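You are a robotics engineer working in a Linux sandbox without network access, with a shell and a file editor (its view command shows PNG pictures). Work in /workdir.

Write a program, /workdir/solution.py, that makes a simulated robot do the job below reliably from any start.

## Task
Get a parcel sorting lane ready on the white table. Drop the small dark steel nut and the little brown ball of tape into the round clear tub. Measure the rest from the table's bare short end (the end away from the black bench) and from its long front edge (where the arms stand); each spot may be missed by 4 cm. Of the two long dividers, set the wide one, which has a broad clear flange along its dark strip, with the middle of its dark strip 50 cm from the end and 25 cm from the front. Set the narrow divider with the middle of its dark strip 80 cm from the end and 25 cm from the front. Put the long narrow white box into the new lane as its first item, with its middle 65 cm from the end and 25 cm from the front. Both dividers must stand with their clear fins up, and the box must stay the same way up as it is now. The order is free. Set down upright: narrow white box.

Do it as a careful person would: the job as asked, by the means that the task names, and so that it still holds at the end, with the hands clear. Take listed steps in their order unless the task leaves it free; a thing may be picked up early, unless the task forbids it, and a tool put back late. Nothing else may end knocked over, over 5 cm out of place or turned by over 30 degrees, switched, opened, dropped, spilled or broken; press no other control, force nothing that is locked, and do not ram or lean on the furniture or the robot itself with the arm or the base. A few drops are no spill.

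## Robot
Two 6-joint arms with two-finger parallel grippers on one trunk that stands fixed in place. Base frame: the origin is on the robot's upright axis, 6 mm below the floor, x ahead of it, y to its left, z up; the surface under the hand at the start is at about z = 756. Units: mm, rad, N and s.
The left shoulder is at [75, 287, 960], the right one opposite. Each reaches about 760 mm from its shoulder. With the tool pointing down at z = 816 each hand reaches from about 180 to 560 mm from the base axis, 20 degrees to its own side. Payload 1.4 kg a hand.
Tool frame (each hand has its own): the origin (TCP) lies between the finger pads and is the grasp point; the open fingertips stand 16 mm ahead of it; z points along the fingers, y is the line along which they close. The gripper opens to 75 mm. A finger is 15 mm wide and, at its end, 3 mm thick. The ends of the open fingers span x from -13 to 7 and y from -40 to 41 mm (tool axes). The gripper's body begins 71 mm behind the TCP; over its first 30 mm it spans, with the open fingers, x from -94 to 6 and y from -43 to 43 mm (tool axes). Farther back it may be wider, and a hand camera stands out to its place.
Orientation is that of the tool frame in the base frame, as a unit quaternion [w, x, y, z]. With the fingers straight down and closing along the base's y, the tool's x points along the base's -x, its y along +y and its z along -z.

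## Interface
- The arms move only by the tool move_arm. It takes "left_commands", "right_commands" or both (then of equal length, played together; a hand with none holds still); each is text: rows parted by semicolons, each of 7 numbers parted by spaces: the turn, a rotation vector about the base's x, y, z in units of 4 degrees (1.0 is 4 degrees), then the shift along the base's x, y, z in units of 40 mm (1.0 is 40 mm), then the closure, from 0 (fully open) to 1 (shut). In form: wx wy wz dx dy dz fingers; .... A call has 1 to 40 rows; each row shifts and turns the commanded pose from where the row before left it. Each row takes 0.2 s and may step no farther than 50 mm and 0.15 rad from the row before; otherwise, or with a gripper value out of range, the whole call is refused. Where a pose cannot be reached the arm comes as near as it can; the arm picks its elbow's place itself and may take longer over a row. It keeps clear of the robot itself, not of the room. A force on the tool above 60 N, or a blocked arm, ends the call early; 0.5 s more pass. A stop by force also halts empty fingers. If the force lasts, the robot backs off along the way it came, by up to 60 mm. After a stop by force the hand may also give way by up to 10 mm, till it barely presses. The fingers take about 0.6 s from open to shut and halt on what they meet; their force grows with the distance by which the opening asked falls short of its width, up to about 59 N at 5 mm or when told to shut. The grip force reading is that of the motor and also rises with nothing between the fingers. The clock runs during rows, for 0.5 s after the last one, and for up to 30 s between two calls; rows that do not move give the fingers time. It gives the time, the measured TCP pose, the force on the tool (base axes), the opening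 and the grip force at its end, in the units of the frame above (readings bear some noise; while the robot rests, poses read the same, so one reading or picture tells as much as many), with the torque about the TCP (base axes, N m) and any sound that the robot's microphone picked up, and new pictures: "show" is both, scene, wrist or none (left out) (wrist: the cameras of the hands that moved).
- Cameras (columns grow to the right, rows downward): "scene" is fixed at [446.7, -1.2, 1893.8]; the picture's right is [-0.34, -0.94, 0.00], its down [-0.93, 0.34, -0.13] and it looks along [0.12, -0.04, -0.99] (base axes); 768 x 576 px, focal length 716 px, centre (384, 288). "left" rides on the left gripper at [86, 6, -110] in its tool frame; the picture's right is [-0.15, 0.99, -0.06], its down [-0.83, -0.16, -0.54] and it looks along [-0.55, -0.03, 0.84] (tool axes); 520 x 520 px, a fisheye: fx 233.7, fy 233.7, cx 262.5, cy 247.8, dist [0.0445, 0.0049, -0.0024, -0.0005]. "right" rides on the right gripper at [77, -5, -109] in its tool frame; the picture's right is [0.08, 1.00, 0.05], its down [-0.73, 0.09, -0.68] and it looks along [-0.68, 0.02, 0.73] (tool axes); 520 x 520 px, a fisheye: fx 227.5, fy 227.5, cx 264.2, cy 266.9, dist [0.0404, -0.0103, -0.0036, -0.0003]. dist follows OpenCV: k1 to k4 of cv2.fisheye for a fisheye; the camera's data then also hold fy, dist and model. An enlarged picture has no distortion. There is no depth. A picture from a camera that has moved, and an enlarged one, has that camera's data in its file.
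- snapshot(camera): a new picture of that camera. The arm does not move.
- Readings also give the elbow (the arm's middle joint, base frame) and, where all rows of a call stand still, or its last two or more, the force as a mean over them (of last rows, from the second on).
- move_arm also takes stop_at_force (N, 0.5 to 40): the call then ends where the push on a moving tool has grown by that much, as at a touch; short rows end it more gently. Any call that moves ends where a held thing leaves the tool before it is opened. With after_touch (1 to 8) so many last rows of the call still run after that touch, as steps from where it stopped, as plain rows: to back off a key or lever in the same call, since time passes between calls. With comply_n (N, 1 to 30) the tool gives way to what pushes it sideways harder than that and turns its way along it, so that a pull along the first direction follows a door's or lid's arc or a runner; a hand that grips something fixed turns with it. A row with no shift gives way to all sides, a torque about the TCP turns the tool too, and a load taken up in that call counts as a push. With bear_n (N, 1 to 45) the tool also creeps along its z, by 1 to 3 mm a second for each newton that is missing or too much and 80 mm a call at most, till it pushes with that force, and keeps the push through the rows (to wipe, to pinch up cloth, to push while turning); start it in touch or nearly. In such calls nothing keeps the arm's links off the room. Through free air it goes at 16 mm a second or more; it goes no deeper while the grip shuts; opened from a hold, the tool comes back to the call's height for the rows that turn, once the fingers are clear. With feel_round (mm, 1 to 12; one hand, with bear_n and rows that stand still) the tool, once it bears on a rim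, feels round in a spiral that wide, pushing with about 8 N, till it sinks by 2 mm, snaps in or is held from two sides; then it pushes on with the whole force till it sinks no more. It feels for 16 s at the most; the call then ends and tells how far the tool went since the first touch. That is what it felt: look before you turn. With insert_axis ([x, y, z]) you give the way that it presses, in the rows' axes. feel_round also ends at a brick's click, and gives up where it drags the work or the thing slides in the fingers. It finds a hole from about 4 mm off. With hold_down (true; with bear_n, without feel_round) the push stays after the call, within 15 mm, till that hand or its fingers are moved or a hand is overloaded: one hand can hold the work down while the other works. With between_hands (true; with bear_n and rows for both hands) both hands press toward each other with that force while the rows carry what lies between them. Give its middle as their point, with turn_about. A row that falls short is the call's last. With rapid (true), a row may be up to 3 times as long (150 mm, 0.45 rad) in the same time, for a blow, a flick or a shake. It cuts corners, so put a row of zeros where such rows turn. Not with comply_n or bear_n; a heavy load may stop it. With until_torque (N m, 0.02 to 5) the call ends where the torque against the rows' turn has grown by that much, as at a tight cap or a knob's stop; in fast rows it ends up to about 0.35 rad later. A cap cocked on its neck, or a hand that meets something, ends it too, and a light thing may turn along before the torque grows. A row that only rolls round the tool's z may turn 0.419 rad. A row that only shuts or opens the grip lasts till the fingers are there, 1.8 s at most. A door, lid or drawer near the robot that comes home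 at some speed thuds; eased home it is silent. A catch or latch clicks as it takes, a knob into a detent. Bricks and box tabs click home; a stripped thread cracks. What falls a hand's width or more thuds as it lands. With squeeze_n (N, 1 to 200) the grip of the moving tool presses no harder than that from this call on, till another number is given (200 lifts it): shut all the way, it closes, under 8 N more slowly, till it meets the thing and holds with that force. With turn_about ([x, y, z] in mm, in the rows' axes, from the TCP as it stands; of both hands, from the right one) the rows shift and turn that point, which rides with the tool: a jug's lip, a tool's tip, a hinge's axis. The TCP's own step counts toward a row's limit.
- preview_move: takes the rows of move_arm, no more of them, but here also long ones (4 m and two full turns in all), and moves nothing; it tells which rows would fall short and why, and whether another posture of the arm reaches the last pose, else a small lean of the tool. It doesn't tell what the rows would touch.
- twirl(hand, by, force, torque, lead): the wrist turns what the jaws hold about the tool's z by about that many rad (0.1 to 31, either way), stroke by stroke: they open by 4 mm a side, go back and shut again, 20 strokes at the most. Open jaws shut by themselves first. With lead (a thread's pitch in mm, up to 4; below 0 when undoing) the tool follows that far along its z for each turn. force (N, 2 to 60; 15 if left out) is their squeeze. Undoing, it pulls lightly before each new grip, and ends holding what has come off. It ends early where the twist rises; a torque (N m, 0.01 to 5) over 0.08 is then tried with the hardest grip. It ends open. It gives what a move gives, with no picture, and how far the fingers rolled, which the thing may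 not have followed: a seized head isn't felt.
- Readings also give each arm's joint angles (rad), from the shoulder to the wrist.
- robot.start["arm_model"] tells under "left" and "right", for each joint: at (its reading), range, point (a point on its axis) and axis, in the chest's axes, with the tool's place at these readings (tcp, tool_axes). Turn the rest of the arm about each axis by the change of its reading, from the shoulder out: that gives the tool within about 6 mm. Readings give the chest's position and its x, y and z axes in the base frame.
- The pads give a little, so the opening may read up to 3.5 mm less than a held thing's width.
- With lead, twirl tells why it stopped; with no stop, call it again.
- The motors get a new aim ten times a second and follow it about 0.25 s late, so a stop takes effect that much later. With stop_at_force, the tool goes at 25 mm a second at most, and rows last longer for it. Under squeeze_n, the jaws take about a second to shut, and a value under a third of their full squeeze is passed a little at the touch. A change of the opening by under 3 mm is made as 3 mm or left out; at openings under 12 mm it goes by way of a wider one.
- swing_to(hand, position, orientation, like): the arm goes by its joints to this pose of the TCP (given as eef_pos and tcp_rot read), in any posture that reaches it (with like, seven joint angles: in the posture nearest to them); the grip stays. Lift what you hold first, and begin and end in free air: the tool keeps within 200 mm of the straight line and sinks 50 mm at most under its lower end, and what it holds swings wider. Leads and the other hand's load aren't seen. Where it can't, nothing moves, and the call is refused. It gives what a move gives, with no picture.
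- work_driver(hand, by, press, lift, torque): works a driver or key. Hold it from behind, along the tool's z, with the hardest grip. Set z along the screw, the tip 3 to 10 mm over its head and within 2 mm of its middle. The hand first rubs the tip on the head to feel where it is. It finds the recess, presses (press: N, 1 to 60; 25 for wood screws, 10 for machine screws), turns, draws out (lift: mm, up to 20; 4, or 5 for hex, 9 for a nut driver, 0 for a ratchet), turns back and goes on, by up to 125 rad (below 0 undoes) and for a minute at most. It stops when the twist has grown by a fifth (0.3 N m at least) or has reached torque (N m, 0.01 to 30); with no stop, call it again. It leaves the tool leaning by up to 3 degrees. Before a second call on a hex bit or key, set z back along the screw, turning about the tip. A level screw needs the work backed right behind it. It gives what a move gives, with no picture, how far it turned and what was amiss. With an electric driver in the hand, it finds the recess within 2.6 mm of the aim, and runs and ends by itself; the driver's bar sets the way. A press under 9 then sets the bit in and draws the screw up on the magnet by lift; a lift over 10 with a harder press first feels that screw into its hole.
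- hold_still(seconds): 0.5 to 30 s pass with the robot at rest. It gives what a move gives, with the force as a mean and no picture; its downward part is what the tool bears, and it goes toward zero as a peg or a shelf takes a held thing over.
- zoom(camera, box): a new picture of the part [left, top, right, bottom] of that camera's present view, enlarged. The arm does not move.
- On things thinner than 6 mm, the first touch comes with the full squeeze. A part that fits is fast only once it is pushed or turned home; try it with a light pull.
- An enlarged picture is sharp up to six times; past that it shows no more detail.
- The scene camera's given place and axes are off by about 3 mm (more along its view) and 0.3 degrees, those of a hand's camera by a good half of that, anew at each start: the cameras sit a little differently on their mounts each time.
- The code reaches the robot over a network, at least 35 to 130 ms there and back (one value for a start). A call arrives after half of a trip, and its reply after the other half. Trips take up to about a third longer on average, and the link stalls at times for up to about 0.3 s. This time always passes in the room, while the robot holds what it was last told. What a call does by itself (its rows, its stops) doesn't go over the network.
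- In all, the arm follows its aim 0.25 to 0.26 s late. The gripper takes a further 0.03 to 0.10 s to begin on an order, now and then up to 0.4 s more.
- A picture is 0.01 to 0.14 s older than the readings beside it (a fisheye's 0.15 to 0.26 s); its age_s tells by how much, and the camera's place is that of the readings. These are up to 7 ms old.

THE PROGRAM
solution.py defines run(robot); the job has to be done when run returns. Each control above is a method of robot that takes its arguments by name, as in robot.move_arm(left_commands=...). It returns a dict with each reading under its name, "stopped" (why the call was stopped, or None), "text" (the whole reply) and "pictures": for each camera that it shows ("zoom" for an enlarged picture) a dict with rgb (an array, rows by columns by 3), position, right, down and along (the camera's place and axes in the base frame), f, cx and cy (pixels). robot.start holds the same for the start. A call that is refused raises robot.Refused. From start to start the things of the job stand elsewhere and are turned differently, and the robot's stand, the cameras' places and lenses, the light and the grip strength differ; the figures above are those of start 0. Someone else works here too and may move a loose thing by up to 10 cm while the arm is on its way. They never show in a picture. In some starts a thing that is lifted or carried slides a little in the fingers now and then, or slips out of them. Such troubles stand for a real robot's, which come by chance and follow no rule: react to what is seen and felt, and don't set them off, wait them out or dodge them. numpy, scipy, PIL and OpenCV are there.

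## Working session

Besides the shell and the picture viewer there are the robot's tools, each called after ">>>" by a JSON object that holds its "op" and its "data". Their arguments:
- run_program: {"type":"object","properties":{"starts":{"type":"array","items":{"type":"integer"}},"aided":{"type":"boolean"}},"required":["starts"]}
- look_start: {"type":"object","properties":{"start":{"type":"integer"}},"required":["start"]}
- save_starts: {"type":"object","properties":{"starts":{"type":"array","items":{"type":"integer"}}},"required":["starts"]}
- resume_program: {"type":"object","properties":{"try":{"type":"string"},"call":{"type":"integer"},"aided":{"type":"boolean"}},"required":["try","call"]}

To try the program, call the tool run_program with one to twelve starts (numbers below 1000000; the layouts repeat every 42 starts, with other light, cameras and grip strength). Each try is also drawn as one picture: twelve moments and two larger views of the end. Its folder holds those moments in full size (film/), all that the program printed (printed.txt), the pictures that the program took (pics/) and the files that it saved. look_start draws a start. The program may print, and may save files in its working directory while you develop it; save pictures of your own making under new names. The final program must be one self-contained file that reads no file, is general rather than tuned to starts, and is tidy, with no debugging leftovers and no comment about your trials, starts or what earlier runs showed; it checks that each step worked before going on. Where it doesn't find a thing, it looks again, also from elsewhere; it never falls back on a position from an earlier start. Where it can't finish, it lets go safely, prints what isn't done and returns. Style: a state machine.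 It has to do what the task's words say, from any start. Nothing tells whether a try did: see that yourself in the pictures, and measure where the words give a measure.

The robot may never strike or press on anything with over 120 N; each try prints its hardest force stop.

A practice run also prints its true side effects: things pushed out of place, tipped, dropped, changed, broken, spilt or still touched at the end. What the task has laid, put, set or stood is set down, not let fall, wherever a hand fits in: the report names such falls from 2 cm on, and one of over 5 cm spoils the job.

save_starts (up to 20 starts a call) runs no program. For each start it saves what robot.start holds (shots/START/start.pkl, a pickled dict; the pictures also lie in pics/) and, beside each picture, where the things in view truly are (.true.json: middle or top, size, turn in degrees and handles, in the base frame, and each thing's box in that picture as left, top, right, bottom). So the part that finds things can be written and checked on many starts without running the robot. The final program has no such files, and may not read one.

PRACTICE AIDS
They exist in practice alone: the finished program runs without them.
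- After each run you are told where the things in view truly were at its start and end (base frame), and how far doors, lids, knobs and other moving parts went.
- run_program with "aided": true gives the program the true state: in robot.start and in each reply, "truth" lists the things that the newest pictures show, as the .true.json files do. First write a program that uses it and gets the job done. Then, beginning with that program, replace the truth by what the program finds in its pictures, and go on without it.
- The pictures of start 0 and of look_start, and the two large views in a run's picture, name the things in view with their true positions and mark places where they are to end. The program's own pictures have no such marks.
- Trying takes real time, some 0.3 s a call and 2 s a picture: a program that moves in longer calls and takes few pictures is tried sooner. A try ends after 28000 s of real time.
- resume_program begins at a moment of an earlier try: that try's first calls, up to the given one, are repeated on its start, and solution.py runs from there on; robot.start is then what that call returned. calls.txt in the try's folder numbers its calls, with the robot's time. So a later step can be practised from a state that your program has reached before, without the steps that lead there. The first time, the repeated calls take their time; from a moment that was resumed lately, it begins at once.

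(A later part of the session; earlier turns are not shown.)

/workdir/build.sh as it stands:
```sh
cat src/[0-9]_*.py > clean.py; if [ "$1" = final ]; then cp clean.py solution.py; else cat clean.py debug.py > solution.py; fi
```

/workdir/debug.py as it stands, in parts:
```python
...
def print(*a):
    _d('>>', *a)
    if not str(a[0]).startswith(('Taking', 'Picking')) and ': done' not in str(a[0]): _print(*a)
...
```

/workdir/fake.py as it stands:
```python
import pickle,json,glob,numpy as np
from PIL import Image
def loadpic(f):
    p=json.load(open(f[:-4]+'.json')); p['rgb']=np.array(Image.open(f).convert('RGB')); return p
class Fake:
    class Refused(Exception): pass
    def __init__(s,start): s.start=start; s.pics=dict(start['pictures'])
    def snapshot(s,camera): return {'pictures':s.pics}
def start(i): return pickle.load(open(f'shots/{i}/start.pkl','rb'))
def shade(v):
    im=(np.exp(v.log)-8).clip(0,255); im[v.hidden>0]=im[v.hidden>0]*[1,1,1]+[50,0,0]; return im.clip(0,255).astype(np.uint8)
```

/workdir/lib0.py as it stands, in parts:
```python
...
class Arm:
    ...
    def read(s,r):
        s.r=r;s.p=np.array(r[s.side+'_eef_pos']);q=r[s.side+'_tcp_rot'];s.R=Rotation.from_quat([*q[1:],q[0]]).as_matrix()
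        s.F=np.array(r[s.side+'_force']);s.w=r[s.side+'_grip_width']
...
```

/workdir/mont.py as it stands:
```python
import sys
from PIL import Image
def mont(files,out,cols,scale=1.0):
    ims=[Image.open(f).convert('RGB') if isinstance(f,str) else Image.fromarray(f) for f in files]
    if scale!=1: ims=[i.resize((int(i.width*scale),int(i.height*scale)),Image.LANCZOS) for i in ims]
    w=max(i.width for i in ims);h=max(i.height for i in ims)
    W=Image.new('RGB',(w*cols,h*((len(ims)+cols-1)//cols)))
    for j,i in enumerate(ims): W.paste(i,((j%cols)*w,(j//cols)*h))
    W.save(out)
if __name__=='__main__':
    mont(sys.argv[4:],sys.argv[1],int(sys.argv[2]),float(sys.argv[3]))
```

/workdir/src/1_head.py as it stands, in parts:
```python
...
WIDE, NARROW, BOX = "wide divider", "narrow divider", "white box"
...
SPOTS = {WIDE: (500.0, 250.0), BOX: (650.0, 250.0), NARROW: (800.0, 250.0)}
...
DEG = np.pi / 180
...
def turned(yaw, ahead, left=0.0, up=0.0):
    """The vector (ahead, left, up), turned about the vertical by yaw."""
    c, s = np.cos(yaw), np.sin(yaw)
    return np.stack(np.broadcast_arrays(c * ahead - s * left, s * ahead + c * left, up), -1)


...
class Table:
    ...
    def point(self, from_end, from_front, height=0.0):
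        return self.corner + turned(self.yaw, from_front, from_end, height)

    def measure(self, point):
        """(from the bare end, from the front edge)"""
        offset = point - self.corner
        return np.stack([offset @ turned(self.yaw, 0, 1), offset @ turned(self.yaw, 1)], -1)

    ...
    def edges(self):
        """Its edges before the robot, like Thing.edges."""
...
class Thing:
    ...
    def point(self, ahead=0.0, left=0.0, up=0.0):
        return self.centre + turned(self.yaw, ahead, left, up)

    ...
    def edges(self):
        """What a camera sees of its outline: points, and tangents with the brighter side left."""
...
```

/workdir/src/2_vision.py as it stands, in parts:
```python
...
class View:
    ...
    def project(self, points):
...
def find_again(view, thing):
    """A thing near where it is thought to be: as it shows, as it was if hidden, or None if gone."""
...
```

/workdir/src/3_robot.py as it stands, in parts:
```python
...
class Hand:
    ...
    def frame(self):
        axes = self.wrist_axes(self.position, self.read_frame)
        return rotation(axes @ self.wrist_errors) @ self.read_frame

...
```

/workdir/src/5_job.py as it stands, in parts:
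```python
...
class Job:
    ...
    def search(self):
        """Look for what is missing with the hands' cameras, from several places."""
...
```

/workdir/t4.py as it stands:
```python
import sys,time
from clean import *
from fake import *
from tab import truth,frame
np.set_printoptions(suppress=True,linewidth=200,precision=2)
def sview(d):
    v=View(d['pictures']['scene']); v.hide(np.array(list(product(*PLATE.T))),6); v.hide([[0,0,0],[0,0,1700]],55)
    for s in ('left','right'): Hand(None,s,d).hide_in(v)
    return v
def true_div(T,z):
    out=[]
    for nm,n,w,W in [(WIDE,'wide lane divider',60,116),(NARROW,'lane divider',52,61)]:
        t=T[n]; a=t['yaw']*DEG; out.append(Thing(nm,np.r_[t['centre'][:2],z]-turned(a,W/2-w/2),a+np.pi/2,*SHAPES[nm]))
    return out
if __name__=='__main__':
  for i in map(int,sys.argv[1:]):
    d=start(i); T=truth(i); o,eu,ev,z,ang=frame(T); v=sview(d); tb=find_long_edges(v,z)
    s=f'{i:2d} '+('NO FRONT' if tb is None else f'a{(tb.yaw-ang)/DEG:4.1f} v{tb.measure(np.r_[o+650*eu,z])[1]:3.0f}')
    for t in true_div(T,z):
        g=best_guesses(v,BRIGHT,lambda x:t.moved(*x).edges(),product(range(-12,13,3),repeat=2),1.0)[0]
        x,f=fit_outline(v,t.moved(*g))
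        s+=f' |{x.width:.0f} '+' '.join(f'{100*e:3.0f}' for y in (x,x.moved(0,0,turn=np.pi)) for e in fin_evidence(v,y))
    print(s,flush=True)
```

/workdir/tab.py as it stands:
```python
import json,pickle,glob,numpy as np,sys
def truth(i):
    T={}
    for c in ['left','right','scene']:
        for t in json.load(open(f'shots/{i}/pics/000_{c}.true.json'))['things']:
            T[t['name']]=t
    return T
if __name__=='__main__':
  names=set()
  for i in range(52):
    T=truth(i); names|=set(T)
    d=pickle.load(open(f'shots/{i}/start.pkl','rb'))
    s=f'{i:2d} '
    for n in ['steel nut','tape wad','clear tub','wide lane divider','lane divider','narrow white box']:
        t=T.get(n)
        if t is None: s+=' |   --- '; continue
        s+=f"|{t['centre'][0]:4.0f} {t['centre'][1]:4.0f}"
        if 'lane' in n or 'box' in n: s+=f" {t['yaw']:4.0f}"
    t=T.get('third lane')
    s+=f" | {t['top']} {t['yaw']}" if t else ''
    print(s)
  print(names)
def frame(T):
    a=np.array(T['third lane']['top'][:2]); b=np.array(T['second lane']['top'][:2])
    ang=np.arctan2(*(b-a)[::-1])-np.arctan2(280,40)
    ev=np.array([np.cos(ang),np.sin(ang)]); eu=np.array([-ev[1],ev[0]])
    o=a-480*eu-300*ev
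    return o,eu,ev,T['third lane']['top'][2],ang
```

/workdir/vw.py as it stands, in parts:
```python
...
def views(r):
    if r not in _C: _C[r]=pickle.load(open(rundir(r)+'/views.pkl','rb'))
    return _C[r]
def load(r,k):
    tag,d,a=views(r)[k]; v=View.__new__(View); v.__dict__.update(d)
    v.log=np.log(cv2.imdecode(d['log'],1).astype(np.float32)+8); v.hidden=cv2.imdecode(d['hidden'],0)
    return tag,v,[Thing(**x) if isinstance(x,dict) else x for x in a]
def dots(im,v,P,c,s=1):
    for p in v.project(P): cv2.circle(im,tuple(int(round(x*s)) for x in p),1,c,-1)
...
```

>>> {"op": "run_program", "data": {"starts": [7,9,2,3,4,5]}}

```text
start 7: the program ran to its end; ended at 45 s after 17 calls; force stops 0; side effects: none; picture: runs/011_start7/film.png
truly, at the start (base frame, mm): clear tub middle [691.0, -356.0, 783.0], turned 171.0 degrees; tape wad middle [512.0, -136.0, 753.0], turned 148.0 degrees; wide lane divider middle [543.0, 66.0, 767.0], turned -71.0 degrees; third lane top [561.0, -167.0, 743.0], turned -86.0 degrees; narrow white box middle [662.0, 391.0, 786.0], turned 16.0 degrees; second lane edge top [481.0, -32.0, 743.0], turned -86.0 degrees; lane divider middle [587.0, 234.0, 767.0], turned -86.0 degrees; second lane top [580.0, 115.0, 743.0], turned -86.0 degrees
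truly, at the end (base frame, mm): steel nut middle [656.0, -136.0, 746.0], turned -28.0 degrees; clear tub middle [691.0, -356.0, 783.0], turned 171.0 degrees; tape wad middle [512.0, -136.0, 753.0], turned 148.0 degrees; wide lane divider middle [543.0, 66.0, 767.0], turned -71.0 degrees; third lane top [561.0, -167.0, 743.0], turned -86.0 degrees; narrow white box middle [662.0, 391.0, 786.0], turned 16.0 degrees; second lane edge top [481.0, -32.0, 743.0], turned -86.0 degrees; lane divider middle [587.0, 234.0, 767.0], turned -86.0 degrees; second lane top [580.0, 115.0, 743.0], turned -86.0 degrees
Traceback (most recent call last):
  File "solution.py", line 1716, in run
    try: j.run()
         ~~~~~^^
  File "solution.py", line 1262, in run
    state = getattr(self, state.name.lower())()
  File "solution.py", line 1687, in g
    r = f(*a, **k); after(r, *a, **k); return r
                    ~~~~~^^^^^^^^^^^^
  File "solution.py", line 1707, in <lambda>
    _wrap(Job, 'calibrate', lambda r, j: _d(' table', j.table.corner, round(j.table.yaw / DEG, 2), round(j.table.depth), j.end_found))
                                                                                                                         ^^^^^^^^^^^
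AttributeError: 'Job' object has no attribute 'end_found'

wide [734. 294.]15 narro[874. 360.]-0 white[1021.  438.]102 tub[278. 416.]-4 ball [513. 258.]-4 steel[500. 398.]-4 tub:[] [0, 0, 0, 0, 0] cpu 14

start 9: the program ran to its end; ended at 54 s after 21 calls; force stops 0; side effects: none; picture: runs/011_start9/film.png
truly, at the start (base frame, mm): steel nut middle [468.0, 211.0, 747.0], turned -139.0 degrees; clear tub middle [528.0, 3.0, 784.0], turned 105.0 degrees; tape wad middle [374.0, 203.0, 754.0], turned -95.0 degrees; wide lane divider middle [253.0, 373.0, 767.0], turned -50.0 degrees; third lane top [538.0, 211.0, 744.0], turned -51.0 degrees; narrow white box middle [51.0, 575.0, 787.0], turned 143.0 degrees; second lane edge top [395.0, 274.0, 744.0], turned -51.0 degrees; lane divider middle [195.0, 444.0, 767.0], turned -51.0 degrees; second lane top [392.0, 452.0, 744.0], turned -51.0 degrees
truly, at the end (base frame, mm): steel nut middle [468.0, 211.0, 747.0], turned -139.0 degrees; clear tub middle [528.0, 3.0, 784.0], turned 105.0 degrees; tape wad middle [374.0, 203.0, 754.0], turned -95.0 degrees; wide lane divider middle [253.0, 373.0, 767.0], turned -50.0 degrees; third lane top [538.0, 211.0, 744.0], turned -51.0 degrees; narrow white box middle [51.0, 575.0, 787.0], turned 143.0 degrees; second lane edge top [395.0, 274.0, 744.0], turned -51.0 degrees; lane divider middle [195.0, 444.0, 767.0], turned -51.0 degrees; second lane top [392.0, 452.0, 744.0], turned -51.0 degrees
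Traceback (most recent call last):
  File "solution.py", line 1716, in run
    try: j.run()
         ~~~~~^^
  File "solution.py", line 1262, in run
    state = getattr(self, state.name.lower())()
  File "solution.py", line 1687, in g
    r = f(*a, **k); after(r, *a, **k); return r
                    ~~~~~^^^^^^^^^^^^
  File "solution.py", line 1707, in <lambda>
    _wrap(Job, 'calibrate', lambda r, j: _d(' table', j.table.corner, round(j.table.yaw / DEG, 2), round(j.table.depth), j.end_found))
                                                                                                                         ^^^^^^^^^^^
AttributeError: 'Job' object has no attribute 'end_found'

wide [808. 183.]1 narro[876. 183.]-0 white[1065.  156.]14 tub[321. 163.]-39 ball [577. 170.]-39 steel[522. 249.]-39 tub:[] [0, 0, 0, 0, 0] cpu 16

start 2: the program ran to its end; ended at 50 s after 19 calls; force stops 0; side effects: none; picture: runs/011_start2/film.png
truly, at the start (base frame, mm): steel nut middle [417.0, -223.0, 758.0], turned 174.0 degrees; clear tub middle [457.0, -397.0, 791.0], turned 157.0 degrees; tape wad middle [476.0, -179.0, 764.0], turned 155.0 degrees; wide lane divider middle [394.0, 74.0, 778.0], turned -90.0 degrees; third lane top [529.0, -232.0, 754.0], turned -90.0 degrees; narrow white box middle [483.0, 266.0, 795.0], turned -78.0 degrees; second lane edge top [459.0, -92.0, 754.0], turned -90.0 degrees; lane divider middle [394.0, 166.0, 778.0], turned -90.0 degrees; second lane top [570.0, 48.0, 754.0], turned -90.0 degrees
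truly, at the end (base frame, mm): steel nut middle [417.0, -223.0, 758.0], turned 174.0 degrees; clear tub middle [457.0, -397.0, 791.0], turned 157.0 degrees; tape wad middle [476.0, -179.0, 764.0], turned 155.0 degrees; wide lane divider middle [394.0, 74.0, 778.0], turned -90.0 degrees; third lane top [529.0, -232.0, 754.0], turned -90.0 degrees; narrow white box middle [483.0, 266.0, 795.0], turned -78.0 degrees; second lane edge top [459.0, -92.0, 754.0], turned -90.0 degrees; lane divider middle [394.0, 166.0, 778.0], turned -90.0 degrees; second lane top [570.0, 48.0, 754.0], turned -90.0 degrees
Traceback (most recent call last):
  File "solution.py", line 1716, in run
    try: j.run()
         ~~~~~^^
  File "solution.py", line 1262, in run
    state = getattr(self, state.name.lower())()
  File "solution.py", line 1687, in g
    r = f(*a, **k); after(r, *a, **k); return r
                    ~~~~~^^^^^^^^^^^^
  File "solution.py", line 1707, in <lambda>
    _wrap(Job, 'calibrate', lambda r, j: _d(' table', j.table.corner, round(j.table.yaw / DEG, 2), round(j.table.depth), j.end_found))
                                                                                                                         ^^^^^^^^^^^
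AttributeError: 'Job' object has no attribute 'end_found'

wide [804. 165.]1 narro[871. 165.]-0 white[967. 254.]12 tub[312. 232.]0 ball [528. 252.]0 steel[484. 192.]0 tub:[] [0, 0, 0, 0, 0] cpu 15

start 3: the program ran to its end; ended at 45 s after 17 calls; force stops 0; side effects: none; picture: runs/011_start3/film.png
truly, at the start (base frame, mm): steel nut middle [665.0, -133.0, 759.0], turned -105.0 degrees; clear tub middle [631.0, -422.0, 792.0], turned -108.0 degrees; tape wad middle [411.0, -158.0, 765.0], turned -86.0 degrees; wide lane divider middle [486.0, 85.0, 779.0], turned -98.0 degrees; third lane top [570.0, -161.0, 756.0], turned -86.0 degrees; narrow white box middle [641.0, 343.0, 797.0], turned 92.0 degrees; second lane edge top [491.0, -26.0, 756.0], turned -86.0 degrees; lane divider middle [527.0, 235.0, 779.0], turned -86.0 degrees; second lane top [591.0, 122.0, 756.0], turned -86.0 degrees
truly, at the end (base frame, mm): steel nut middle [665.0, -133.0, 759.0], turned -105.0 degrees; clear tub middle [631.0, -422.0, 792.0], turned -108.0 degrees; tape wad middle [411.0, -158.0, 765.0], turned -86.0 degrees; wide lane divider middle [486.0, 85.0, 779.0], turned -98.0 degrees; third lane top [570.0, -161.0, 756.0], turned -86.0 degrees; narrow white box middle [641.0, 343.0, 797.0], turned 92.0 degrees; second lane edge top [491.0, -26.0, 756.0], turned -86.0 degrees; lane divider middle [527.0, 235.0, 779.0], turned -86.0 degrees; second lane top [591.0, 122.0, 756.0], turned -86.0 degrees
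Traceback (most recent call last):
  File "solution.py", line 1716, in run
    try: j.run()
         ~~~~~^^
  File "solution.py", line 1262, in run
    state = getattr(self, state.name.lower())()
  File "solution.py", line 1687, in g
    r = f(*a, **k); after(r, *a, **k); return r
                    ~~~~~^^^^^^^^^^^^
  File "solution.py", line 1707, in <lambda>
    _wrap(Job, 'calibrate', lambda r, j: _d(' table', j.table.corner, round(j.table.yaw / DEG, 2), round(j.table.depth), j.end_found))
                                                                                                                         ^^^^^^^^^^^
AttributeError: 'Job' object has no attribute 'end_found'

wide [754. 240.]-12 narro[878. 287.]-0 white[972. 407.]-2 tub[212. 345.]-4 ball [491. 143.]-4 steel[497. 400.]-4 tub:[] [0, 0, 0, 0, 0] cpu 14

start 4: the program ran to its end; ended at 44 s after 17 calls; force stops 0; side effects: none; picture: runs/011_start4/film.png
truly, at the start (base frame, mm): steel nut middle [555.0, -358.0, 760.0], turned 15.0 degrees; clear tub middle [567.0, -561.0, 794.0], turned 47.0 degrees; tape wad middle [510.0, -314.0, 766.0], turned -37.0 degrees; wide lane divider middle [589.0, 9.0, 780.0], turned -95.0 degrees; third lane top [491.0, -289.0, 757.0], turned -96.0 degrees; narrow white box middle [544.0, 264.0, 796.0], turned -167.0 degrees; second lane edge top [435.0, -143.0, 757.0], turned -96.0 degrees; lane divider middle [598.0, 100.0, 780.0], turned -96.0 degrees; second lane top [558.0, -14.0, 757.0], turned -96.0 degrees
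truly, at the end (base frame, mm): steel nut middle [555.0, -358.0, 760.0], turned 15.0 degrees; clear tub middle [567.0, -561.0, 794.0], turned 47.0 degrees; tape wad middle [510.0, -314.0, 766.0], turned -37.0 degrees; wide lane divider middle [589.0, 9.0, 780.0], turned -95.0 degrees; third lane top [491.0, -289.0, 757.0], turned -96.0 degrees; narrow white box middle [544.0, 264.0, 796.0], turned -167.0 degrees; second lane edge top [435.0, -143.0, 757.0], turned -96.0 degrees; lane divider middle [598.0, 100.0, 780.0], turned -96.0 degrees; second lane top [558.0, -14.0, 757.0], turned -96.0 degrees
Traceback (most recent call last):
  File "solution.py", line 1716, in run
    try: j.run()
         ~~~~~^^
  File "solution.py", line 1262, in run
    state = getattr(self, state.name.lower())()
  File "solution.py", line 1687, in g
    r = f(*a, **k); after(r, *a, **k); return r
                    ~~~~~^^^^^^^^^^^^
  File "solution.py", line 1707, in <lambda>
    _wrap(Job, 'calibrate', lambda r, j: _d(' table', j.table.corner, round(j.table.yaw / DEG, 2), round(j.table.depth), j.end_found))
                                                                                                                         ^^^^^^^^^^^
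AttributeError: 'Job' object has no attribute 'end_found'

wide [814. 373.]1 narro[882. 373.]-0 white[1036.  303.]109 tub[216. 409.]5 ball [457. 324.]5 steel[420. 377.]5 tub:[] [0, 0, 0, 0, 0] cpu 13

start 5: the program ran to its end; ended at 45 s after 17 calls; force stops 0; side effects: none; picture: runs/011_start5/film.png
truly, at the start (base frame, mm): clear tub middle [572.0, -514.0, 787.0], turned -79.0 degrees; tape wad middle [439.0, -287.0, 756.0], turned 139.0 degrees; wide lane divider middle [586.0, 14.0, 770.0], turned -92.0 degrees; third lane top [503.0, -260.0, 746.0], turned -94.0 degrees; narrow white box middle [550.0, 295.0, 792.0], turned -54.0 degrees; second lane edge top [442.0, -116.0, 746.0], turned -94.0 degrees; lane divider middle [582.0, 133.0, 770.0], turned -94.0 degrees; second lane top [560.0, 17.0, 746.0], turned -94.0 degrees
truly, at the end (base frame, mm): steel nut middle [548.0, -311.0, 750.0], turned 29.0 degrees; clear tub middle [572.0, -514.0, 787.0], turned -79.0 degrees; tape wad middle [439.0, -287.0, 756.0], turned 139.0 degrees; wide lane divider middle [586.0, 14.0, 770.0], turned -92.0 degrees; third lane top [503.0, -260.0, 746.0], turned -94.0 degrees; narrow white box middle [550.0, 295.0, 792.0], turned -54.0 degrees; second lane edge top [442.0, -116.0, 746.0], turned -94.0 degrees; lane divider middle [582.0, 133.0, 770.0], turned -94.0 degrees; second lane top [560.0, 17.0, 746.0], turned -94.0 degrees
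Traceback (most recent call last):
  File "solution.py", line 1716, in run
    try: j.run()
         ~~~~~^^
  File "solution.py", line 1262, in run
    state = getattr(self, state.name.lower())()
  File "solution.py", line 1687, in g
    r = f(*a, **k); after(r, *a, **k); return r
                    ~~~~~^^^^^^^^^^^^
  File "solution.py", line 1707, in <lambda>
    _wrap(Job, 'calibrate', lambda r, j: _d(' table', j.table.corner, round(j.table.yaw / DEG, 2), round(j.table.depth), j.end_found))
                                                                                                                         ^^^^^^^^^^^
AttributeError: 'Job' object has no attribute 'end_found'

wide [ 78. 367.]2 narro[173. 357.]0 white[332. 313.]40 tub[-477.  388.]4 ball [-257.  242.]4 steel[-276.  350.]4 tub:[] [0, 0, 0, 0, 0] cpu 13
```

```bash
cd /workdir && sed -i 's/j.end_found/j.table.end_found/' debug.py && sh build.sh && grep -H calib runs/011_*/log.txt | sed -E "s/runs.011_|.log.txt|start|calib|'//g; s/ +/ /g" | grep -v "wrap" | cut -c1-100; ls runs/011_start5/pics | head -5; python mont.py view/a.png 2 0.9 $(ls runs/011_start5/pics/*scene.png | head -3 | tail -2)
```

```text
2: left [-2.5 -0.1 0.4 0.5 -1.5 -0.7] (84, 90) [v0]
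2: left None (57, 99) [v1]
2: left [-3. 0.1 0.7 2.3 5.7 0.5] (66, 74) [v2]
2: left [-2.5 -0.3 0.6 -2.3 -3.6 -2.5] (120, 132) [v3]
2: right [-2.6 -2.1 -2.7 1.3 10. -1.6] (61, 62) [v4]
2: right [-2.9 -1.8 -2.8 -0.7 12.7 -0.2] (79, 90) [v5]
2: right [-2.8 -1.8 -2.4 1.8 10.5 1.4] (66, 90) [v6]
3: left [-0.6 0.2 -1.1 2. 2.5 0.2] (93, 99) [v0]
3: left [-1. 0. -0.6 0.7 2.4 1.3] (84, 94) [v1]
3: left [-0.9 0.5 -0.9 1.9 3.8 2.5] (85, 87) [v2]
3: right [ 3.3 -1.1 -3.2 6.9 -9.3 -5.8] (75, 77) [v3]
3: right [ 3.2 -1.1 -3.4 3.3 -1.5 -6.4] (77, 88) [v4]
3: right [ 3.4 -1.6 -3.8 2.5 -0.1 -4.3] (66, 72) [v5]
4: left [ 3.8 -0. 4. 1.7 9.4 -3.6] (58, 67) [v0]
4: left [ 3.7 -1. 4.5 -3.5 3.9 1.6] (85, 91) [v1]
4: left [ 3. 0.4 4.2 -3.1 4. -2. ] (57, 60) [v2]
4: right [-3.8 -0.2 1.9 -0.8 4.2 -0.4] (70, 73) [v3]
4: right [-3.9 0. 2.1 -0.3 3.1 -0.4] (73, 83) [v4]
4: right [-3.8 -0.1 2.5 -1.5 -0. 0.1] (74, 82) [v5]
5: left [ 0.1 -1.3 0.2 4.4 -2. 1.6] (72, 86) [v0]
5: left [-0.4 -1. 0.2 3.8 -2.4 4.5] (81, 86) [v1]
5: left [-0.2 -0.4 0.1 4.5 -2.5 6.6] (71, 73) [v2]
5: right [ 0.9 -0.4 4.6 4.5 -3.6 -2.5] (70, 73) [v3]
5: right [ 1. -0.7 4.8 4.4 1.3 -1.6] (69, 77) [v4]
5: right [ 0.8 -1. 4.8 0.8 4.4 0.4] (73, 77) [v5]
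7: left [ -0.6 -2.4 0.7 0.3 -12.4 7.7] (90, 103) [v0]
7: left [ -0.9 -2.7 0.9 2.4 -12.1 8.6] (76, 95) [v1]
7: left [ -0.5 -2.4 0.8 2.5 -12. 8.3] (73, 86) [v2]
7: right [ 3.1 0.7 3.6 -0.6 -20.4 -2.8] (64, 73) [v3]
7: right [ 3.4 0.4 2.8 0.5 -13.4 0.6] (84, 87) [v4]
7: right [ 3.6 0. 3. -1.1 -5.9 2.2] (71, 78) [v5]
9: left [ 1.2 -1.3 0.1 4.2 -3.9 3.1] (54, 57) [v0]
9: left [ 1.6 -1.3 -0.3 6.4 -6.8 5.5] (68, 76) [v1]
9: left [ 2.5 -0.8 -0.2 10.9 -6.1 1.5] (63, 68) [v2]
9: right None (39, 49) [v3]
9: right [ 1.9 1.1 -0.1 2.7 -0. 2.5] (52, 54) [v4]
9: right [ 1.1 0.5 -0.3 5.3 -6.9 2.9] (93, 109) [v5]
9: right None (20, 25) [v6]
9: right [ 1.1 -0.2 -0.2 8.2 -7.6 2. ] (84, 101) [v7]
000_left.json
000_left.png
000_right.json
000_right.png
000_scene.json
```

View /workdir/view/a.png

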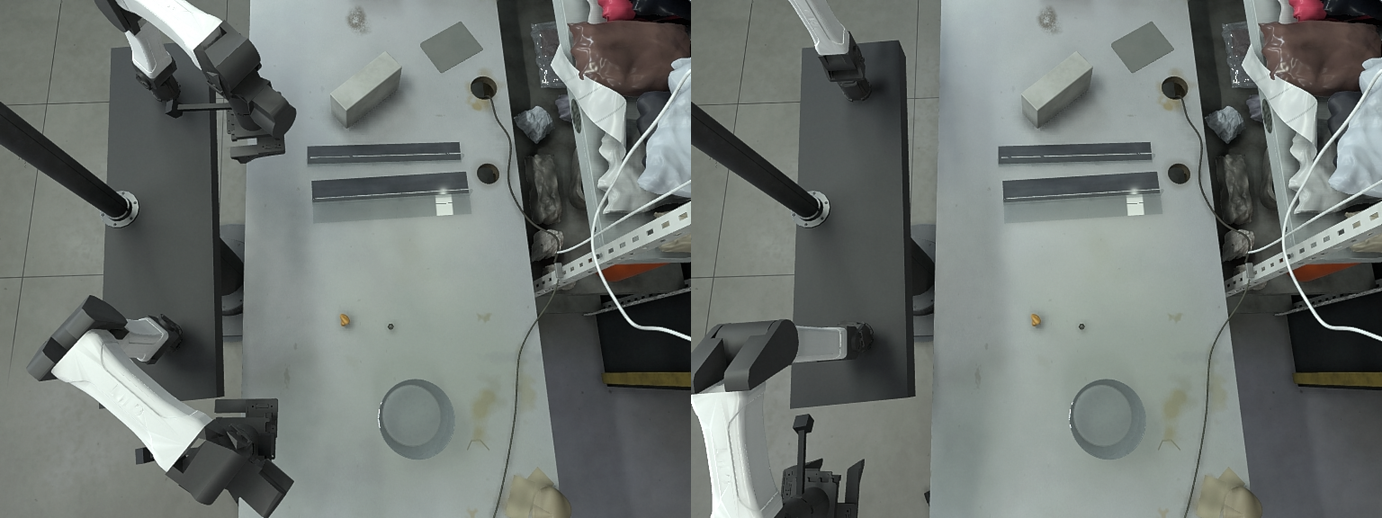

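>>> {"op": "run_program", "data": {"starts": [7,9,2,3,4,5]}}

```text
start 7: the program ran to its end; ended at 369 s after 235 calls; force stops 0; side effects: none; picture: runs/012_start7/film.png
truly, at the start (base frame, mm): clear tub middle [691.0, -356.0, 783.0], turned 171.0 degrees; tape wad middle [512.0, -136.0, 753.0], turned 148.0 degrees; wide lane divider middle [543.0, 66.0, 767.0], turned -71.0 degrees; third lane top [561.0, -167.0, 743.0], turned -86.0 degrees; narrow white box middle [662.0, 391.0, 786.0], turned 16.0 degrees; second lane edge top [481.0, -32.0, 743.0], turned -86.0 degrees; lane divider middle [587.0, 234.0, 767.0], turned -86.0 degrees; second lane top [580.0, 115.0, 743.0], turned -86.0 degrees
truly, at the end (base frame, mm): clear tub middle [691.0, -356.0, 783.0], turned 171.0 degrees; tape wad middle [698.0, -320.0, 754.0], turned 134.0 degrees; wide lane divider middle [514.0, -160.0, 767.0], turned -85.0 degrees; third lane top [561.0, -167.0, 743.0], turned -86.0 degrees; narrow white box middle [501.0, -10.0, 786.0], turned 94.0 degrees; second lane edge top [481.0, -32.0, 743.0], turned -86.0 degrees; lane divider middle [487.0, 151.0, 767.0], turned -86.0 degrees; second lane top [580.0, 115.0, 743.0], turned -86.0 degrees
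CARRY: the left arm was stopped: stopped in row 4 (left hand): the held thing left the tool; the commanded pose is now the measured one
wide [512. 255.]0 narro[799. 252.]0 white[644. 252.]180 tub[278. 417.]-4 tub:['ball of tape', 'steel nut'] [1, 1, 1, 3, 1] cpu 30

start 9: the program ran to its end; ended at 358 s after 232 calls; force stops 0; side effects: none; picture: runs/012_start9/film.png
truly, at the start (base frame, mm): steel nut middle [468.0, 211.0, 747.0], turned -139.0 degrees; clear tub middle [528.0, 3.0, 784.0], turned 105.0 degrees; tape wad middle [374.0, 203.0, 754.0], turned -95.0 degrees; wide lane divider middle [253.0, 373.0, 767.0], turned -50.0 degrees; third lane top [538.0, 211.0, 744.0], turned -51.0 degrees; narrow white box middle [51.0, 575.0, 787.0], turned 143.0 degrees; second lane edge top [395.0, 274.0, 744.0], turned -51.0 degrees; lane divider middle [195.0, 444.0, 767.0], turned -51.0 degrees; second lane top [392.0, 452.0, 744.0], turned -51.0 degrees
truly, at the end (base frame, mm): steel nut middle [564.0, -17.0, 755.0], turned -48.0 degrees; clear tub middle [528.0, 3.0, 784.0], turned 105.0 degrees; tape wad middle [561.0, 24.0, 758.0], turned 148.0 degrees; wide lane divider middle [492.0, 177.0, 767.0], turned -50.0 degrees; third lane top [538.0, 211.0, 744.0], turned -51.0 degrees; narrow white box middle [401.0, 321.0, 787.0], turned 130.0 degrees; lane divider middle [290.0, 426.0, 767.0], turned -50.0 degrees; second lane top [392.0, 452.0, 744.0], turned -51.0 degrees
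CARRY: the left arm was stopped: stopped in row 9 (left hand): the held thing left the tool; the commanded pose is now the measured one
GRASP: the white box is not where it was
wide [507. 245.]0 narro[802. 246.]0 white[649. 266.]0 tub[321. 163.]-39 tub:['ball of tape', 'steel nut'] [1, 1, 1, 3, 2] cpu 30

start 2: the program ran to its end; ended at 334 s after 211 calls; force stops 0; side effects: none; picture: runs/012_start2/film.png
truly, at the start (base frame, mm): steel nut middle [417.0, -223.0, 758.0], turned 174.0 degrees; clear tub middle [457.0, -397.0, 791.0], turned 157.0 degrees; tape wad middle [476.0, -179.0, 764.0], turned 155.0 degrees; wide lane divider middle [394.0, 74.0, 778.0], turned -90.0 degrees; third lane top [529.0, -232.0, 754.0], turned -90.0 degrees; narrow white box middle [483.0, 266.0, 795.0], turned -78.0 degrees; second lane edge top [459.0, -92.0, 754.0], turned -90.0 degrees; lane divider middle [394.0, 166.0, 778.0], turned -90.0 degrees; second lane top [570.0, 48.0, 754.0], turned -90.0 degrees
truly, at the end (base frame, mm): steel nut middle [462.0, -351.0, 764.0], turned -171.0 degrees; clear tub middle [457.0, -397.0, 791.0], turned 157.0 degrees; tape wad middle [471.0, -407.0, 764.0], turned -151.0 degrees; wide lane divider middle [484.0, -235.0, 778.0], turned -91.0 degrees; third lane top [529.0, -232.0, 754.0], turned -90.0 degrees; narrow white box middle [477.0, -60.0, 795.0], turned -91.0 degrees; lane divider middle [482.0, 93.0, 778.0], turned -91.0 degrees; second lane top [570.0, 48.0, 754.0], turned -90.0 degrees
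PINCH: the hand's camera does not see the steel nut
wide [496. 257.]-0 narro[798. 253.]-1 white[645. 250.]-1 tub[311. 232.]0 tub:['ball of tape', 'steel nut'] [2, 1, 1, 2, 1] cpu 29

start 3: the program ran to its end; ended at 387 s after 258 calls; force stops 0; side effects: none; picture: runs/012_start3/film.png
truly, at the start (base frame, mm): steel nut middle [665.0, -133.0, 759.0], turned -105.0 degrees; clear tub middle [631.0, -422.0, 792.0], turned -108.0 degrees; tape wad middle [411.0, -158.0, 765.0], turned -86.0 degrees; wide lane divider middle [486.0, 85.0, 779.0], turned -98.0 degrees; third lane top [570.0, -161.0, 756.0], turned -86.0 degrees; narrow white box middle [641.0, 343.0, 797.0], turned 92.0 degrees; second lane edge top [491.0, -26.0, 756.0], turned -86.0 degrees; lane divider middle [527.0, 235.0, 779.0], turned -86.0 degrees; second lane top [591.0, 122.0, 756.0], turned -86.0 degrees
truly, at the end (base frame, mm): steel nut middle [627.0, -465.0, 766.0], turned -127.0 degrees; clear tub middle [631.0, -422.0, 792.0], turned -108.0 degrees; tape wad middle [623.0, -398.0, 768.0], turned -171.0 degrees; wide lane divider middle [532.0, -156.0, 779.0], turned -86.0 degrees; third lane top [570.0, -161.0, 756.0], turned -86.0 degrees; narrow white box middle [515.0, 11.0, 797.0], turned 95.0 degrees; second lane edge top [491.0, -26.0, 756.0], turned -86.0 degrees; lane divider middle [493.0, 155.0, 779.0], turned -86.0 degrees; second lane top [591.0, 122.0, 756.0], turned -86.0 degrees
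wide [511. 264.]-0 narro[800. 252.]-0 white[650. 259.]1 tub[212. 345.]-4 tub:['ball of tape', 'steel nut'] [1, 1, 1, 2, 2] cpu 28

start 4: the program ran to its end; ended at 350 s after 225 calls; force stops 0; side effects: none; picture: runs/012_start4/film.png
truly, at the start (base frame, mm): steel nut middle [555.0, -358.0, 760.0], turned 15.0 degrees; clear tub middle [567.0, -561.0, 794.0], turned 47.0 degrees; tape wad middle [510.0, -314.0, 766.0], turned -37.0 degrees; wide lane divider middle [589.0, 9.0, 780.0], turned -95.0 degrees; third lane top [491.0, -289.0, 757.0], turned -96.0 degrees; narrow white box middle [544.0, 264.0, 796.0], turned -167.0 degrees; second lane edge top [435.0, -143.0, 757.0], turned -96.0 degrees; lane divider middle [598.0, 100.0, 780.0], turned -96.0 degrees; second lane top [558.0, -14.0, 757.0], turned -96.0 degrees
truly, at the end (base frame, mm): steel nut middle [589.0, -577.0, 764.0], turned 105.0 degrees; clear tub middle [567.0, -561.0, 794.0], turned 47.0 degrees; tape wad middle [568.0, -548.0, 772.0], turned 61.0 degrees; wide lane divider middle [436.0, -290.0, 780.0], turned -96.0 degrees; third lane top [491.0, -289.0, 757.0], turned -96.0 degrees; narrow white box middle [455.0, -100.0, 796.0], turned -96.0 degrees; second lane edge top [435.0, -143.0, 757.0], turned -96.0 degrees; lane divider middle [476.0, 34.0, 780.0], turned -96.0 degrees; second lane top [558.0, -14.0, 757.0], turned -96.0 degrees
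CARRY: the left arm was stopped: stopped in row 8 (left hand): the held thing left the tool; the commanded pose is now the measured one
wide [500. 249.]-1 narro[803. 257.]-0 white[665. 251.]-180 tub[217. 409.]5 tub:['ball of tape', 'steel nut'] [1, 1, 2, 2, 1] cpu 28

start 5: the program ran to its end; ended at 293 s after 184 calls; force stops 0; side effects: none; picture: runs/012_start5/film.png
truly, at the start (base frame, mm): clear tub middle [572.0, -514.0, 787.0], turned -79.0 degrees; tape wad middle [439.0, -287.0, 756.0], turned 139.0 degrees; wide lane divider middle [586.0, 14.0, 770.0], turned -92.0 degrees; third lane top [503.0, -260.0, 746.0], turned -94.0 degrees; narrow white box middle [550.0, 295.0, 792.0], turned -54.0 degrees; second lane edge top [442.0, -116.0, 746.0], turned -94.0 degrees; lane divider middle [582.0, 133.0, 770.0], turned -94.0 degrees; second lane top [560.0, 17.0, 746.0], turned -94.0 degrees
truly, at the end (base frame, mm): steel nut middle [612.0, -523.0, 754.0], turned 140.0 degrees; clear tub middle [572.0, -514.0, 787.0], turned -79.0 degrees; tape wad middle [610.0, -500.0, 759.0], turned -10.0 degrees; wide lane divider middle [454.0, -260.0, 770.0], turned -93.0 degrees; third lane top [503.0, -260.0, 746.0], turned -94.0 degrees; narrow white box middle [463.0, -87.0, 792.0], turned -94.0 degrees; second lane edge top [442.0, -116.0, 746.0], turned -94.0 degrees; lane divider middle [474.0, 60.0, 770.0], turned -94.0 degrees; second lane top [560.0, 17.0, 746.0], turned -94.0 degrees
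Looking for the table's bare end
wide [507. 253.]0 narro[802. 253.]-0 white[655. 250.]-0 tub[233. 388.]4 tub:['ball of tape', 'steel nut'] [1, 1, 1, 1, 1] cpu 24
```

```bash
cd /workdir && cat runs/012_start7/printed.txt | cut -c1-200; ls runs/012_start7/pics | tail -4; cat > score.py <<'E'
"""usage: score.py 'start wx wy wyaw bx by nx ny nyaw' ...  (true end places as the run reports them)"""
import sys
from t4 import *
for a in sys.argv[1:]:
    i,wx,wy,wa,bx,by,nx,ny,na,*lane=map(float,a.split())
    T={'third lane':{'top':[*lane[:2],0]},'second lane':{'top':[*lane[2:],0]}} if lane else truth(int(i))
    o,eu,ev,z,ang=frame(T); tb=Table(np.r_[o,0],ang)
    P=[np.r_[wx,wy,0]-turned(wa*DEG,28),np.r_[bx,by,0],np.r_[nx,ny,0]-turned(na*DEG,4.5)]
    E=[tb.measure(p)-SPOTS[n] for p,n in zip(P,(WIDE,BOX,NARROW))]
    print(int(i),*[e.round() for e in E],'max',round(max(map(norm,E))))
E
python score.py '7 514 -160 -85 501 -10 487 151 -86' '9 492 177 -50 401 321 290 426 -50' '2 484 -235 -91 477 -60 482 93 -91' '3 532 -156 -86 515 11 493 155 -86' '4 436 -290 -96 455 -100 476 34 -96' '5 454 -260 -93 463 -87 474 60 -94'; for s in 7 9 3 4; do echo == $s; grep -E "^ (plan|survey)|^>> [A-Z]{4}" runs/012_start$s/log.txt | sed -E 's/ tub.*//; s/stopped in.*hand.:|; the comm.*//g' | tail -n +4; done
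```

```text
CARRY: the left arm was stopped: stopped in row 4 (left hand): the held thing left the tool; the commanded pose is now the measured one
wide [512. 255.]0 narro[799. 252.]0 white[644. 252.]180 tub[278. 417.]-4 tub:['ball of tape', 'steel nut'] [1, 1, 1, 3, 1] cpu 30
244_scene.json
244_scene.png
264_scene.json
264_scene.png
7 [18.  3.] [-9.  2.] [ 7. -0.] max 19
9 [11. -7.] [ 2. 14.] [ 8. -6.] max 14
2 [5. 5.] [ 2. -3.] [9. 2.] max 10
3 [16. 12.] [5. 7.] [ 5. -5.] max 20
4 [ 2. -4.] [15. -4.] [5. 4.] max 15
5 [5. 1.] [ 0. -0.] [2. 2.] max 5
== 7
 plan wide divider right turn 0 back 40 lean 28 roll 0 n 17 to [500. 250.] lift 22.0 22.0
 survey 182.8 wide [512. 255.]0 narro[874. 361.]-0 white[1021.  438.]102
 plan white box left turn 0 back 0 lean 0 roll -22 n 7 to [1036.6  358.2] lift 22.0 22.0
>> CARRY: the left arm was stopped:  the held thing left the tool
 survey 221.4 wide [512. 255.]0 narro[874. 361.]-0 white[1020.  434.]102
 plan white box left turn 0 back 0 lean 0 roll -22 n 6 to [1035.7  370. ] lift 22.0 22.0
 survey 266.8 wide [512. 255.]0 narro[874. 361.]-0 white[1038.  387.]129
 plan white box left turn 3 back 20 lean 28 roll 0 n 44 to [650. 250.] lift 22.0 22.0
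 survey 325.5 wide [512. 255.]0 narro[874. 360.]-0 white[644. 252.]180
 plan narrow divider left turn 0 back 40 lean 15 roll 0 n 9 to [800. 250.] lift 22.0 22.0
 survey 368.9 wide [512. 255.]0 narro[799. 252.]0 white[644. 252.]180
== 9
 plan wide divider left turn 0 back -40 lean 0 roll 0 n 21 to [500. 250.] lift 13.87391709465578 22.0
 survey 180.0 wide [506. 245.]0 narro[876. 184.]-0 white[1065.  156.]14
 plan white box left turn 0 back 0 lean 0 roll 0 n 45 to [650. 250.] lift 22.0 22.0
>> CARRY: the left arm was stopped:  the held thing left the tool
 survey 213.9 wide [507. 245.]0 narro[876. 184.]-0 white[1040.  177.]26
 plan white box left turn 0 back 0 lean 0 roll 0 n 43 to [650. 250.] lift 22.0 22.0
 survey 270.9 wide [507. 245.]0 narro[876. 184.]-0 white[669. 248.]-1
 plan narrow divider left turn 0 back -80 lean 0 roll 0 n 7 to [800. 250.] lift 13.87391709465578 13.87391709465578
>> GRASP: the white box is not where it was
 survey 279.6 wide [507. 245.]0 narro[876. 184.]-0 white[668. 263.]-1
 plan white box left turn 0 back 0 lean 0 roll 0 n 3 to [650. 250.] lift 22.0 22.0
 survey 319.7 wide [506. 245.]0 narro[876. 183.]-0 white[649. 266.]0
 plan narrow divider left turn 0 back -80 lean 0 roll 0 n 7 to [800. 250.] lift 13.87391709465578 13.87391709465578
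 survey 358.4 wide [507. 245.]0 narro[802. 246.]0 white[649. 266.]0
== 3
 plan wide divider right turn 0 back 0 lean 28 roll 0 n 18 to [500. 250.] lift 22.0 22.0
 survey 199.6 wide [511. 264.]-0 narro[878. 292.]-0 white[972. 407.]-2
 plan narrow divider left turn 0 back 40 lean 28 roll 0 n 8 to [875. 390.] lift 22.0 22.0
 survey 240.7 wide [511. 264.]-0 narro[876. 392.]-0 white[972. 407.]-2
 plan white box left turn 0 back 20 lean 28 roll 0 n 41 to [650. 250.] lift 22.0 22.0
 survey 297.8 wide [511. 264.]-0 narro[876. 392.]-0 white[650. 259.]1
 plan narrow divider left turn 0 back 40 lean 28 roll 0 n 11 to [800. 250.] lift 22.0 22.0
 survey 345.1 wide [511. 264.]-0 narro[793. 282.]0 white[650. 259.]1
 plan narrow divider left turn 0 back 0 lean 15 roll 0 n 4 to [800. 250.] lift 22.0 22.0
 survey 386.4 wide [511. 264.]-0 narro[800. 252.]-0 white[650. 259.]1
== 4
 plan wide divider right turn 0 back 80 lean 28 roll 0 n 22 to [500. 250.] lift 22.0 22.0
 survey 179.4 wide [492. 269.]-0 narro[882. 373.]-0 white[1035.  303.]109
 plan wide divider right turn 0 back 0 lean 0 roll 0 n 3 to [500. 250.] lift 22.0 22.0
 survey 215.4 wide [500. 250.]-1 narro[882. 373.]-0 white[1035.  303.]109
 plan white box left turn 3 back 20 lean 28 roll 0 n 38 to [650. 250.] lift 22.0 22.0
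>> CARRY: the left arm was stopped:  the held thing left the tool
 survey 250.3 wide [500. 249.]-1 narro[882. 373.]-0 white[1061.  268.]101
 plan white box left turn 3 back 20 lean 28 roll 0 n 36 to [650. 250.] lift 22.0 22.0
 survey 307.0 wide [500. 249.]-1 narro[882. 373.]-0 white[665. 251.]-180
 plan narrow divider left turn 0 back 0 lean 28 roll 0 n 10 to [800. 250.] lift 22.0 22.0
 survey 349.9 wide [500. 249.]-1 narro[803. 257.]-0 white[665. 251.]-180
```

```bash
cd /workdir && cat > t16.py <<'E'
import glob,re,sys,numpy as np
for f in sorted(sum([glob.glob(f'runs/{p}_*/log.txt') for p in sys.argv[1:]],[])):
    for blk in open(f).read().split('\n plan ')[1:]:
        if not blk.startswith('white') or 'fingers 0' not in blk: continue
        head=' '.join(blk.split()[2:13]); blk=blk.split('\n survey')[0]
        m=re.search(r'fingers 0 -> ([\d.]+) ([\d.]+)',blk); rest=blk[m.end():].split('nudge')[0].split('>>')[0]
        R=re.findall(r'w ([\d.]+) F \[(.*?)\]',rest)
        print(f[5:-8].replace('start',''),head,'|',m[1],m[2],'Fz',np.median([float(x[1].split()[2]) for x in R]).round(1) if R else '', 'w',R[-1][0] if R else '',len(R),'SLIP' if 'left the tool' in blk else '')
E
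python t16.py 009 010 012; grep -n -B8 -A10 "left the tool" runs/012_start9/log.txt | cut -c1-140; grep -i -h "squeeze\|broke" runs/00[1-7]*/printed.txt | head
```

```text
009_0 left turn 0 back 20 lean 28 roll 0 n 44 | 65.3 13.7 Fz -1.4 w 65.3 16 
009_28 left turn 0 back 0 lean 28 roll -15 n 48 | 72.3 11.7 Fz  w  0 
009_28 left turn 0 back 0 lean 28 roll -15 n 48 | 71.8 10.4 Fz  w  0 
009_28 left turn 0 back 0 lean 28 roll -8 n 48 | 68.2 7.3 Fz -2.9 w 66.7 14 
009_32 left turn 3 back 0 lean 28 roll 0 n 38 | 58.7 7.5 Fz -5.9 w 57.8 13 
009_40 left turn 0 back 0 lean 15 roll 0 n 37 | 57.7 9.9 Fz -3.2 w 57.7 13 
009_9 left turn 0 back 0 lean 0 roll 0 n 44 | 65.0 11.0 Fz 1.6 w 65.1 15 
010_1 left turn 3 back 0 lean 28 roll 0 n 34 | 64.0 6.7 Fz -3.3 w 64.0 13 
010_19 left turn 3 back 0 lean 15 roll 8 n 43 | 67.5 6.8 Fz -4.6 w 64.8 15 
010_23 left turn 0 back 0 lean 28 roll 0 n 34 | 66.3 7.8 Fz -2.0 w 66.3 11 
010_28 left turn 0 back 0 lean 28 roll -15 n 48 | 72.3 7.2 Fz  w  0 
010_28 left turn 0 back 0 lean 28 roll -15 n 49 | 71.7 8.2 Fz  w  0 
010_28 left turn 0 back 0 lean 28 roll -15 n 47 | 69.8 10.3 Fz -3.7 w 69.4 15 
010_28 right turn 0 back 0 lean 0 roll 0 n 2 | 62.6 7.6 Fz -4.2 w 62.6 5 
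010_31 left turn 0 back -20 lean 28 roll -22 n 54 | 70.8 9.5 Fz -4.4 w 70.6 8 SLIP
010_31 left turn 3 back 20 lean 28 roll -8 n 25 | 61.4 7.5 Fz -3.6 w 61.4 6 SLIP
010_31 right turn 0 back 0 lean 0 roll 0 n 5 | 57.4 12.6 Fz -4.9 w 57.4 2 SLIP
010_31 right turn 0 back 0 lean 0 roll 0 n 3 | 57.6 11.1 Fz -3.6 w 57.6 5 
010_7 left turn 0 back 20 lean 0 roll -22 n 52 | 68.9 11.4 Fz -1.5 w 61.2 17 
012_2 left turn 0 back 0 lean 28 roll 0 n 32 | 59.1 10.0 Fz -1.8 w 58.8 10 
012_3 left turn 0 back 20 lean 28 roll 0 n 41 | 64.5 9.8 Fz -2.0 w 64.2 12 
012_4 left turn 3 back 20 lean 28 roll 0 n 38 | 56.8 12.2 Fz -4.0 w 56.8 2 SLIP
012_4 left turn 3 back 20 lean 28 roll 0 n 36 | 56.8 12.6 Fz -2.1 w 56.6 11 
012_5 left turn 0 back 0 lean 28 roll 0 n 43 | 63.0 13.8 Fz -3.2 w 63.0 14 
012_7 left turn 0 back 0 lean 0 roll -22 n 7 | 73.4 7.4 Fz  w  0 SLIP
012_7 left turn 0 back 0 lean 0 roll -22 n 6 | 73.1 7.5 Fz -2.6 w 71.3 6 
012_7 left turn 3 back 20 lean 28 roll 0 n 44 | 56.0 7.5 Fz -2.5 w 56.0 13 
012_9 left turn 0 back 0 lean 0 roll 0 n 45 | 65.5 10.3 Fz -4.0 w 65.5 2 SLIP
012_9 left turn 0 back 0 lean 0 roll 0 n 43 | 65.5 9.7 Fz -2.4 w 65.5 13 
012_9 left turn 0 back 0 lean 0 roll 0 n 3 | 65.2 8.9 Fz -2.6 w 65.1 5 
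116-  close white box (([-0.3,  0.7,  0.6]), (-0.1), (64.3)) ['84/84', '84/84', '84/84'] [v18]
117-   follow l 1 [ 55.2 568.3 852.3] err [-0.  -0.9  2.1] [ 0.1 -0.   0.2] w 74.6 F [ 0.  -0.7  2. ] 
118-   follow l 1 [ 55.2 568.3 841.4] err [-0.5  0.6  0.6] [0.2 0.  0. ] w 74.6 F [-0.8  0.4  0.7] 
119-   follow l 1 [ 55.2 568.3 829. ] err [ 0.3 -1.3 -1.1] [-0.4 -0.1  0. ] w 74.6 F [-0.9 -0.9  1.5] 
120-   follow l 1 [ 55.2 568.3 823.9] err [-0.   0.3  0.9] [-0.1 -0.2  0. ] w 74.6 F [ 0.7 -1.2  1.1] 
121-   fingers 0 -> 65.5 10.3 [ 55.  568.8 824.1]
122-   follow l 1 [ 55.  568.8 846.1] err [ 0.3 -4.1 -9.8] [-1.4  0.1  0.1] w 65.5 F [ 0.5  1.4 -3.5] 
123-   follow l 1 [ 55.  568.8 846.1] err [0.9 0.7 0.1] [ 0.  0. -0.] w 65.5 F [-0.5  0.8 -4.6] 
124:>> CARRY: the left arm was stopped: stopped in row 9 (left hand): the held thing left the tool; the commanded pose is now the measured o
125-   fingers 0 -> 20.4 0.0 [114.7 600.6 854.3]
126-   fingers 75.0 -> 75.0 0.0 [114.8 600.6 854.3]
127-   follow l 1 [114.9 599.9 881.8] err [-0.4 -3.2 -4.2] [-0.8  0.1  0.1] w 75.0 F [ 0.1  0.8 -1.3] 
128-   follow l 1 [115.1 598.8 924.3] err [ 1.3  1.9 -0.8] [0.1 0.1 0. ] w 75.0 F [-0.7  0.  -2.1] 
129-   follow l 1 [110.7 610.7 957.1] err [ 0.3 -0.8 -1.2] [-0.2  0.   0.1] w 75.0 F [-0.3 -0.7 -1.9] 
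130-   follow l 8 [-82.7 486.7 957.1] err [-3.4  5.   4.6] [ 0.4  0.1 -0.3] w 75.0 F [-1.8  2.9  0.7] 
131-  again white box [ 19.1 -16.5   0. ] ['61/84'] [v19]
132- survey 213.9 wide [507. 245.]0 narro[876. 184.]-0 white[1040.  177.]26 tub[321. 163.]-39 tub:['ball of tape', 'steel nut']
133- plan white box left turn 0 back 0 lean 0 roll 0 n 43 to [650. 250.] lift 22.0 22.0
134->> Taking the white box with the left hand.
```

```bash
cd /workdir && grep -n "again" runs/012_start9/log.txt; python - <<'E'
from vw import *
ks=[k for k,x in enumerate(views('012_9')) if x[0]=='again' and x[2][0]['name']==BOX]
ims=[]
for k in ks:
    tag,v,a=load('012_9',k); t=a[0]; f=find_again(v,t); print(k,round(t.length),round(t.width),f and (round(f.length),round(f.width)))
    im=shade(v); im=cv2.resize((im*(135/np.percentile(im,70))).clip(0,255).astype(np.uint8),None,fx=2,fy=2)
    if f: dots(im,v,f.edges()[0],(0,255,0),2)
    ims.append(cv2.getRectSubPix(im,(340,340),tuple(2*v.project(t.point(up=60)))))
mont(ims,'view/a.png',4)
E
```

```text
104:  again wide divider [-7.7  2.   0. ] ['63/63'] [v16]
131:  again white box [ 19.1 -16.5   0. ] ['61/84'] [v19]
170:  again white box [-13.   13.3   0. ] ['58/84'] [v22]
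175:  again white box [11.2  9.   0. ] ['62/84'] [v23]
178:  again white box [11.2  9.   0. ] ['62/84'] [v24]
210:  again white box [12.6  9.3  0. ] ['84/84'] [v27]
19 194 64 (195, 64)
22 195 64 (195, 64)
23 195 64 (195, 64)
24 195 64 (195, 64)
27 195 64 (195, 64)
```

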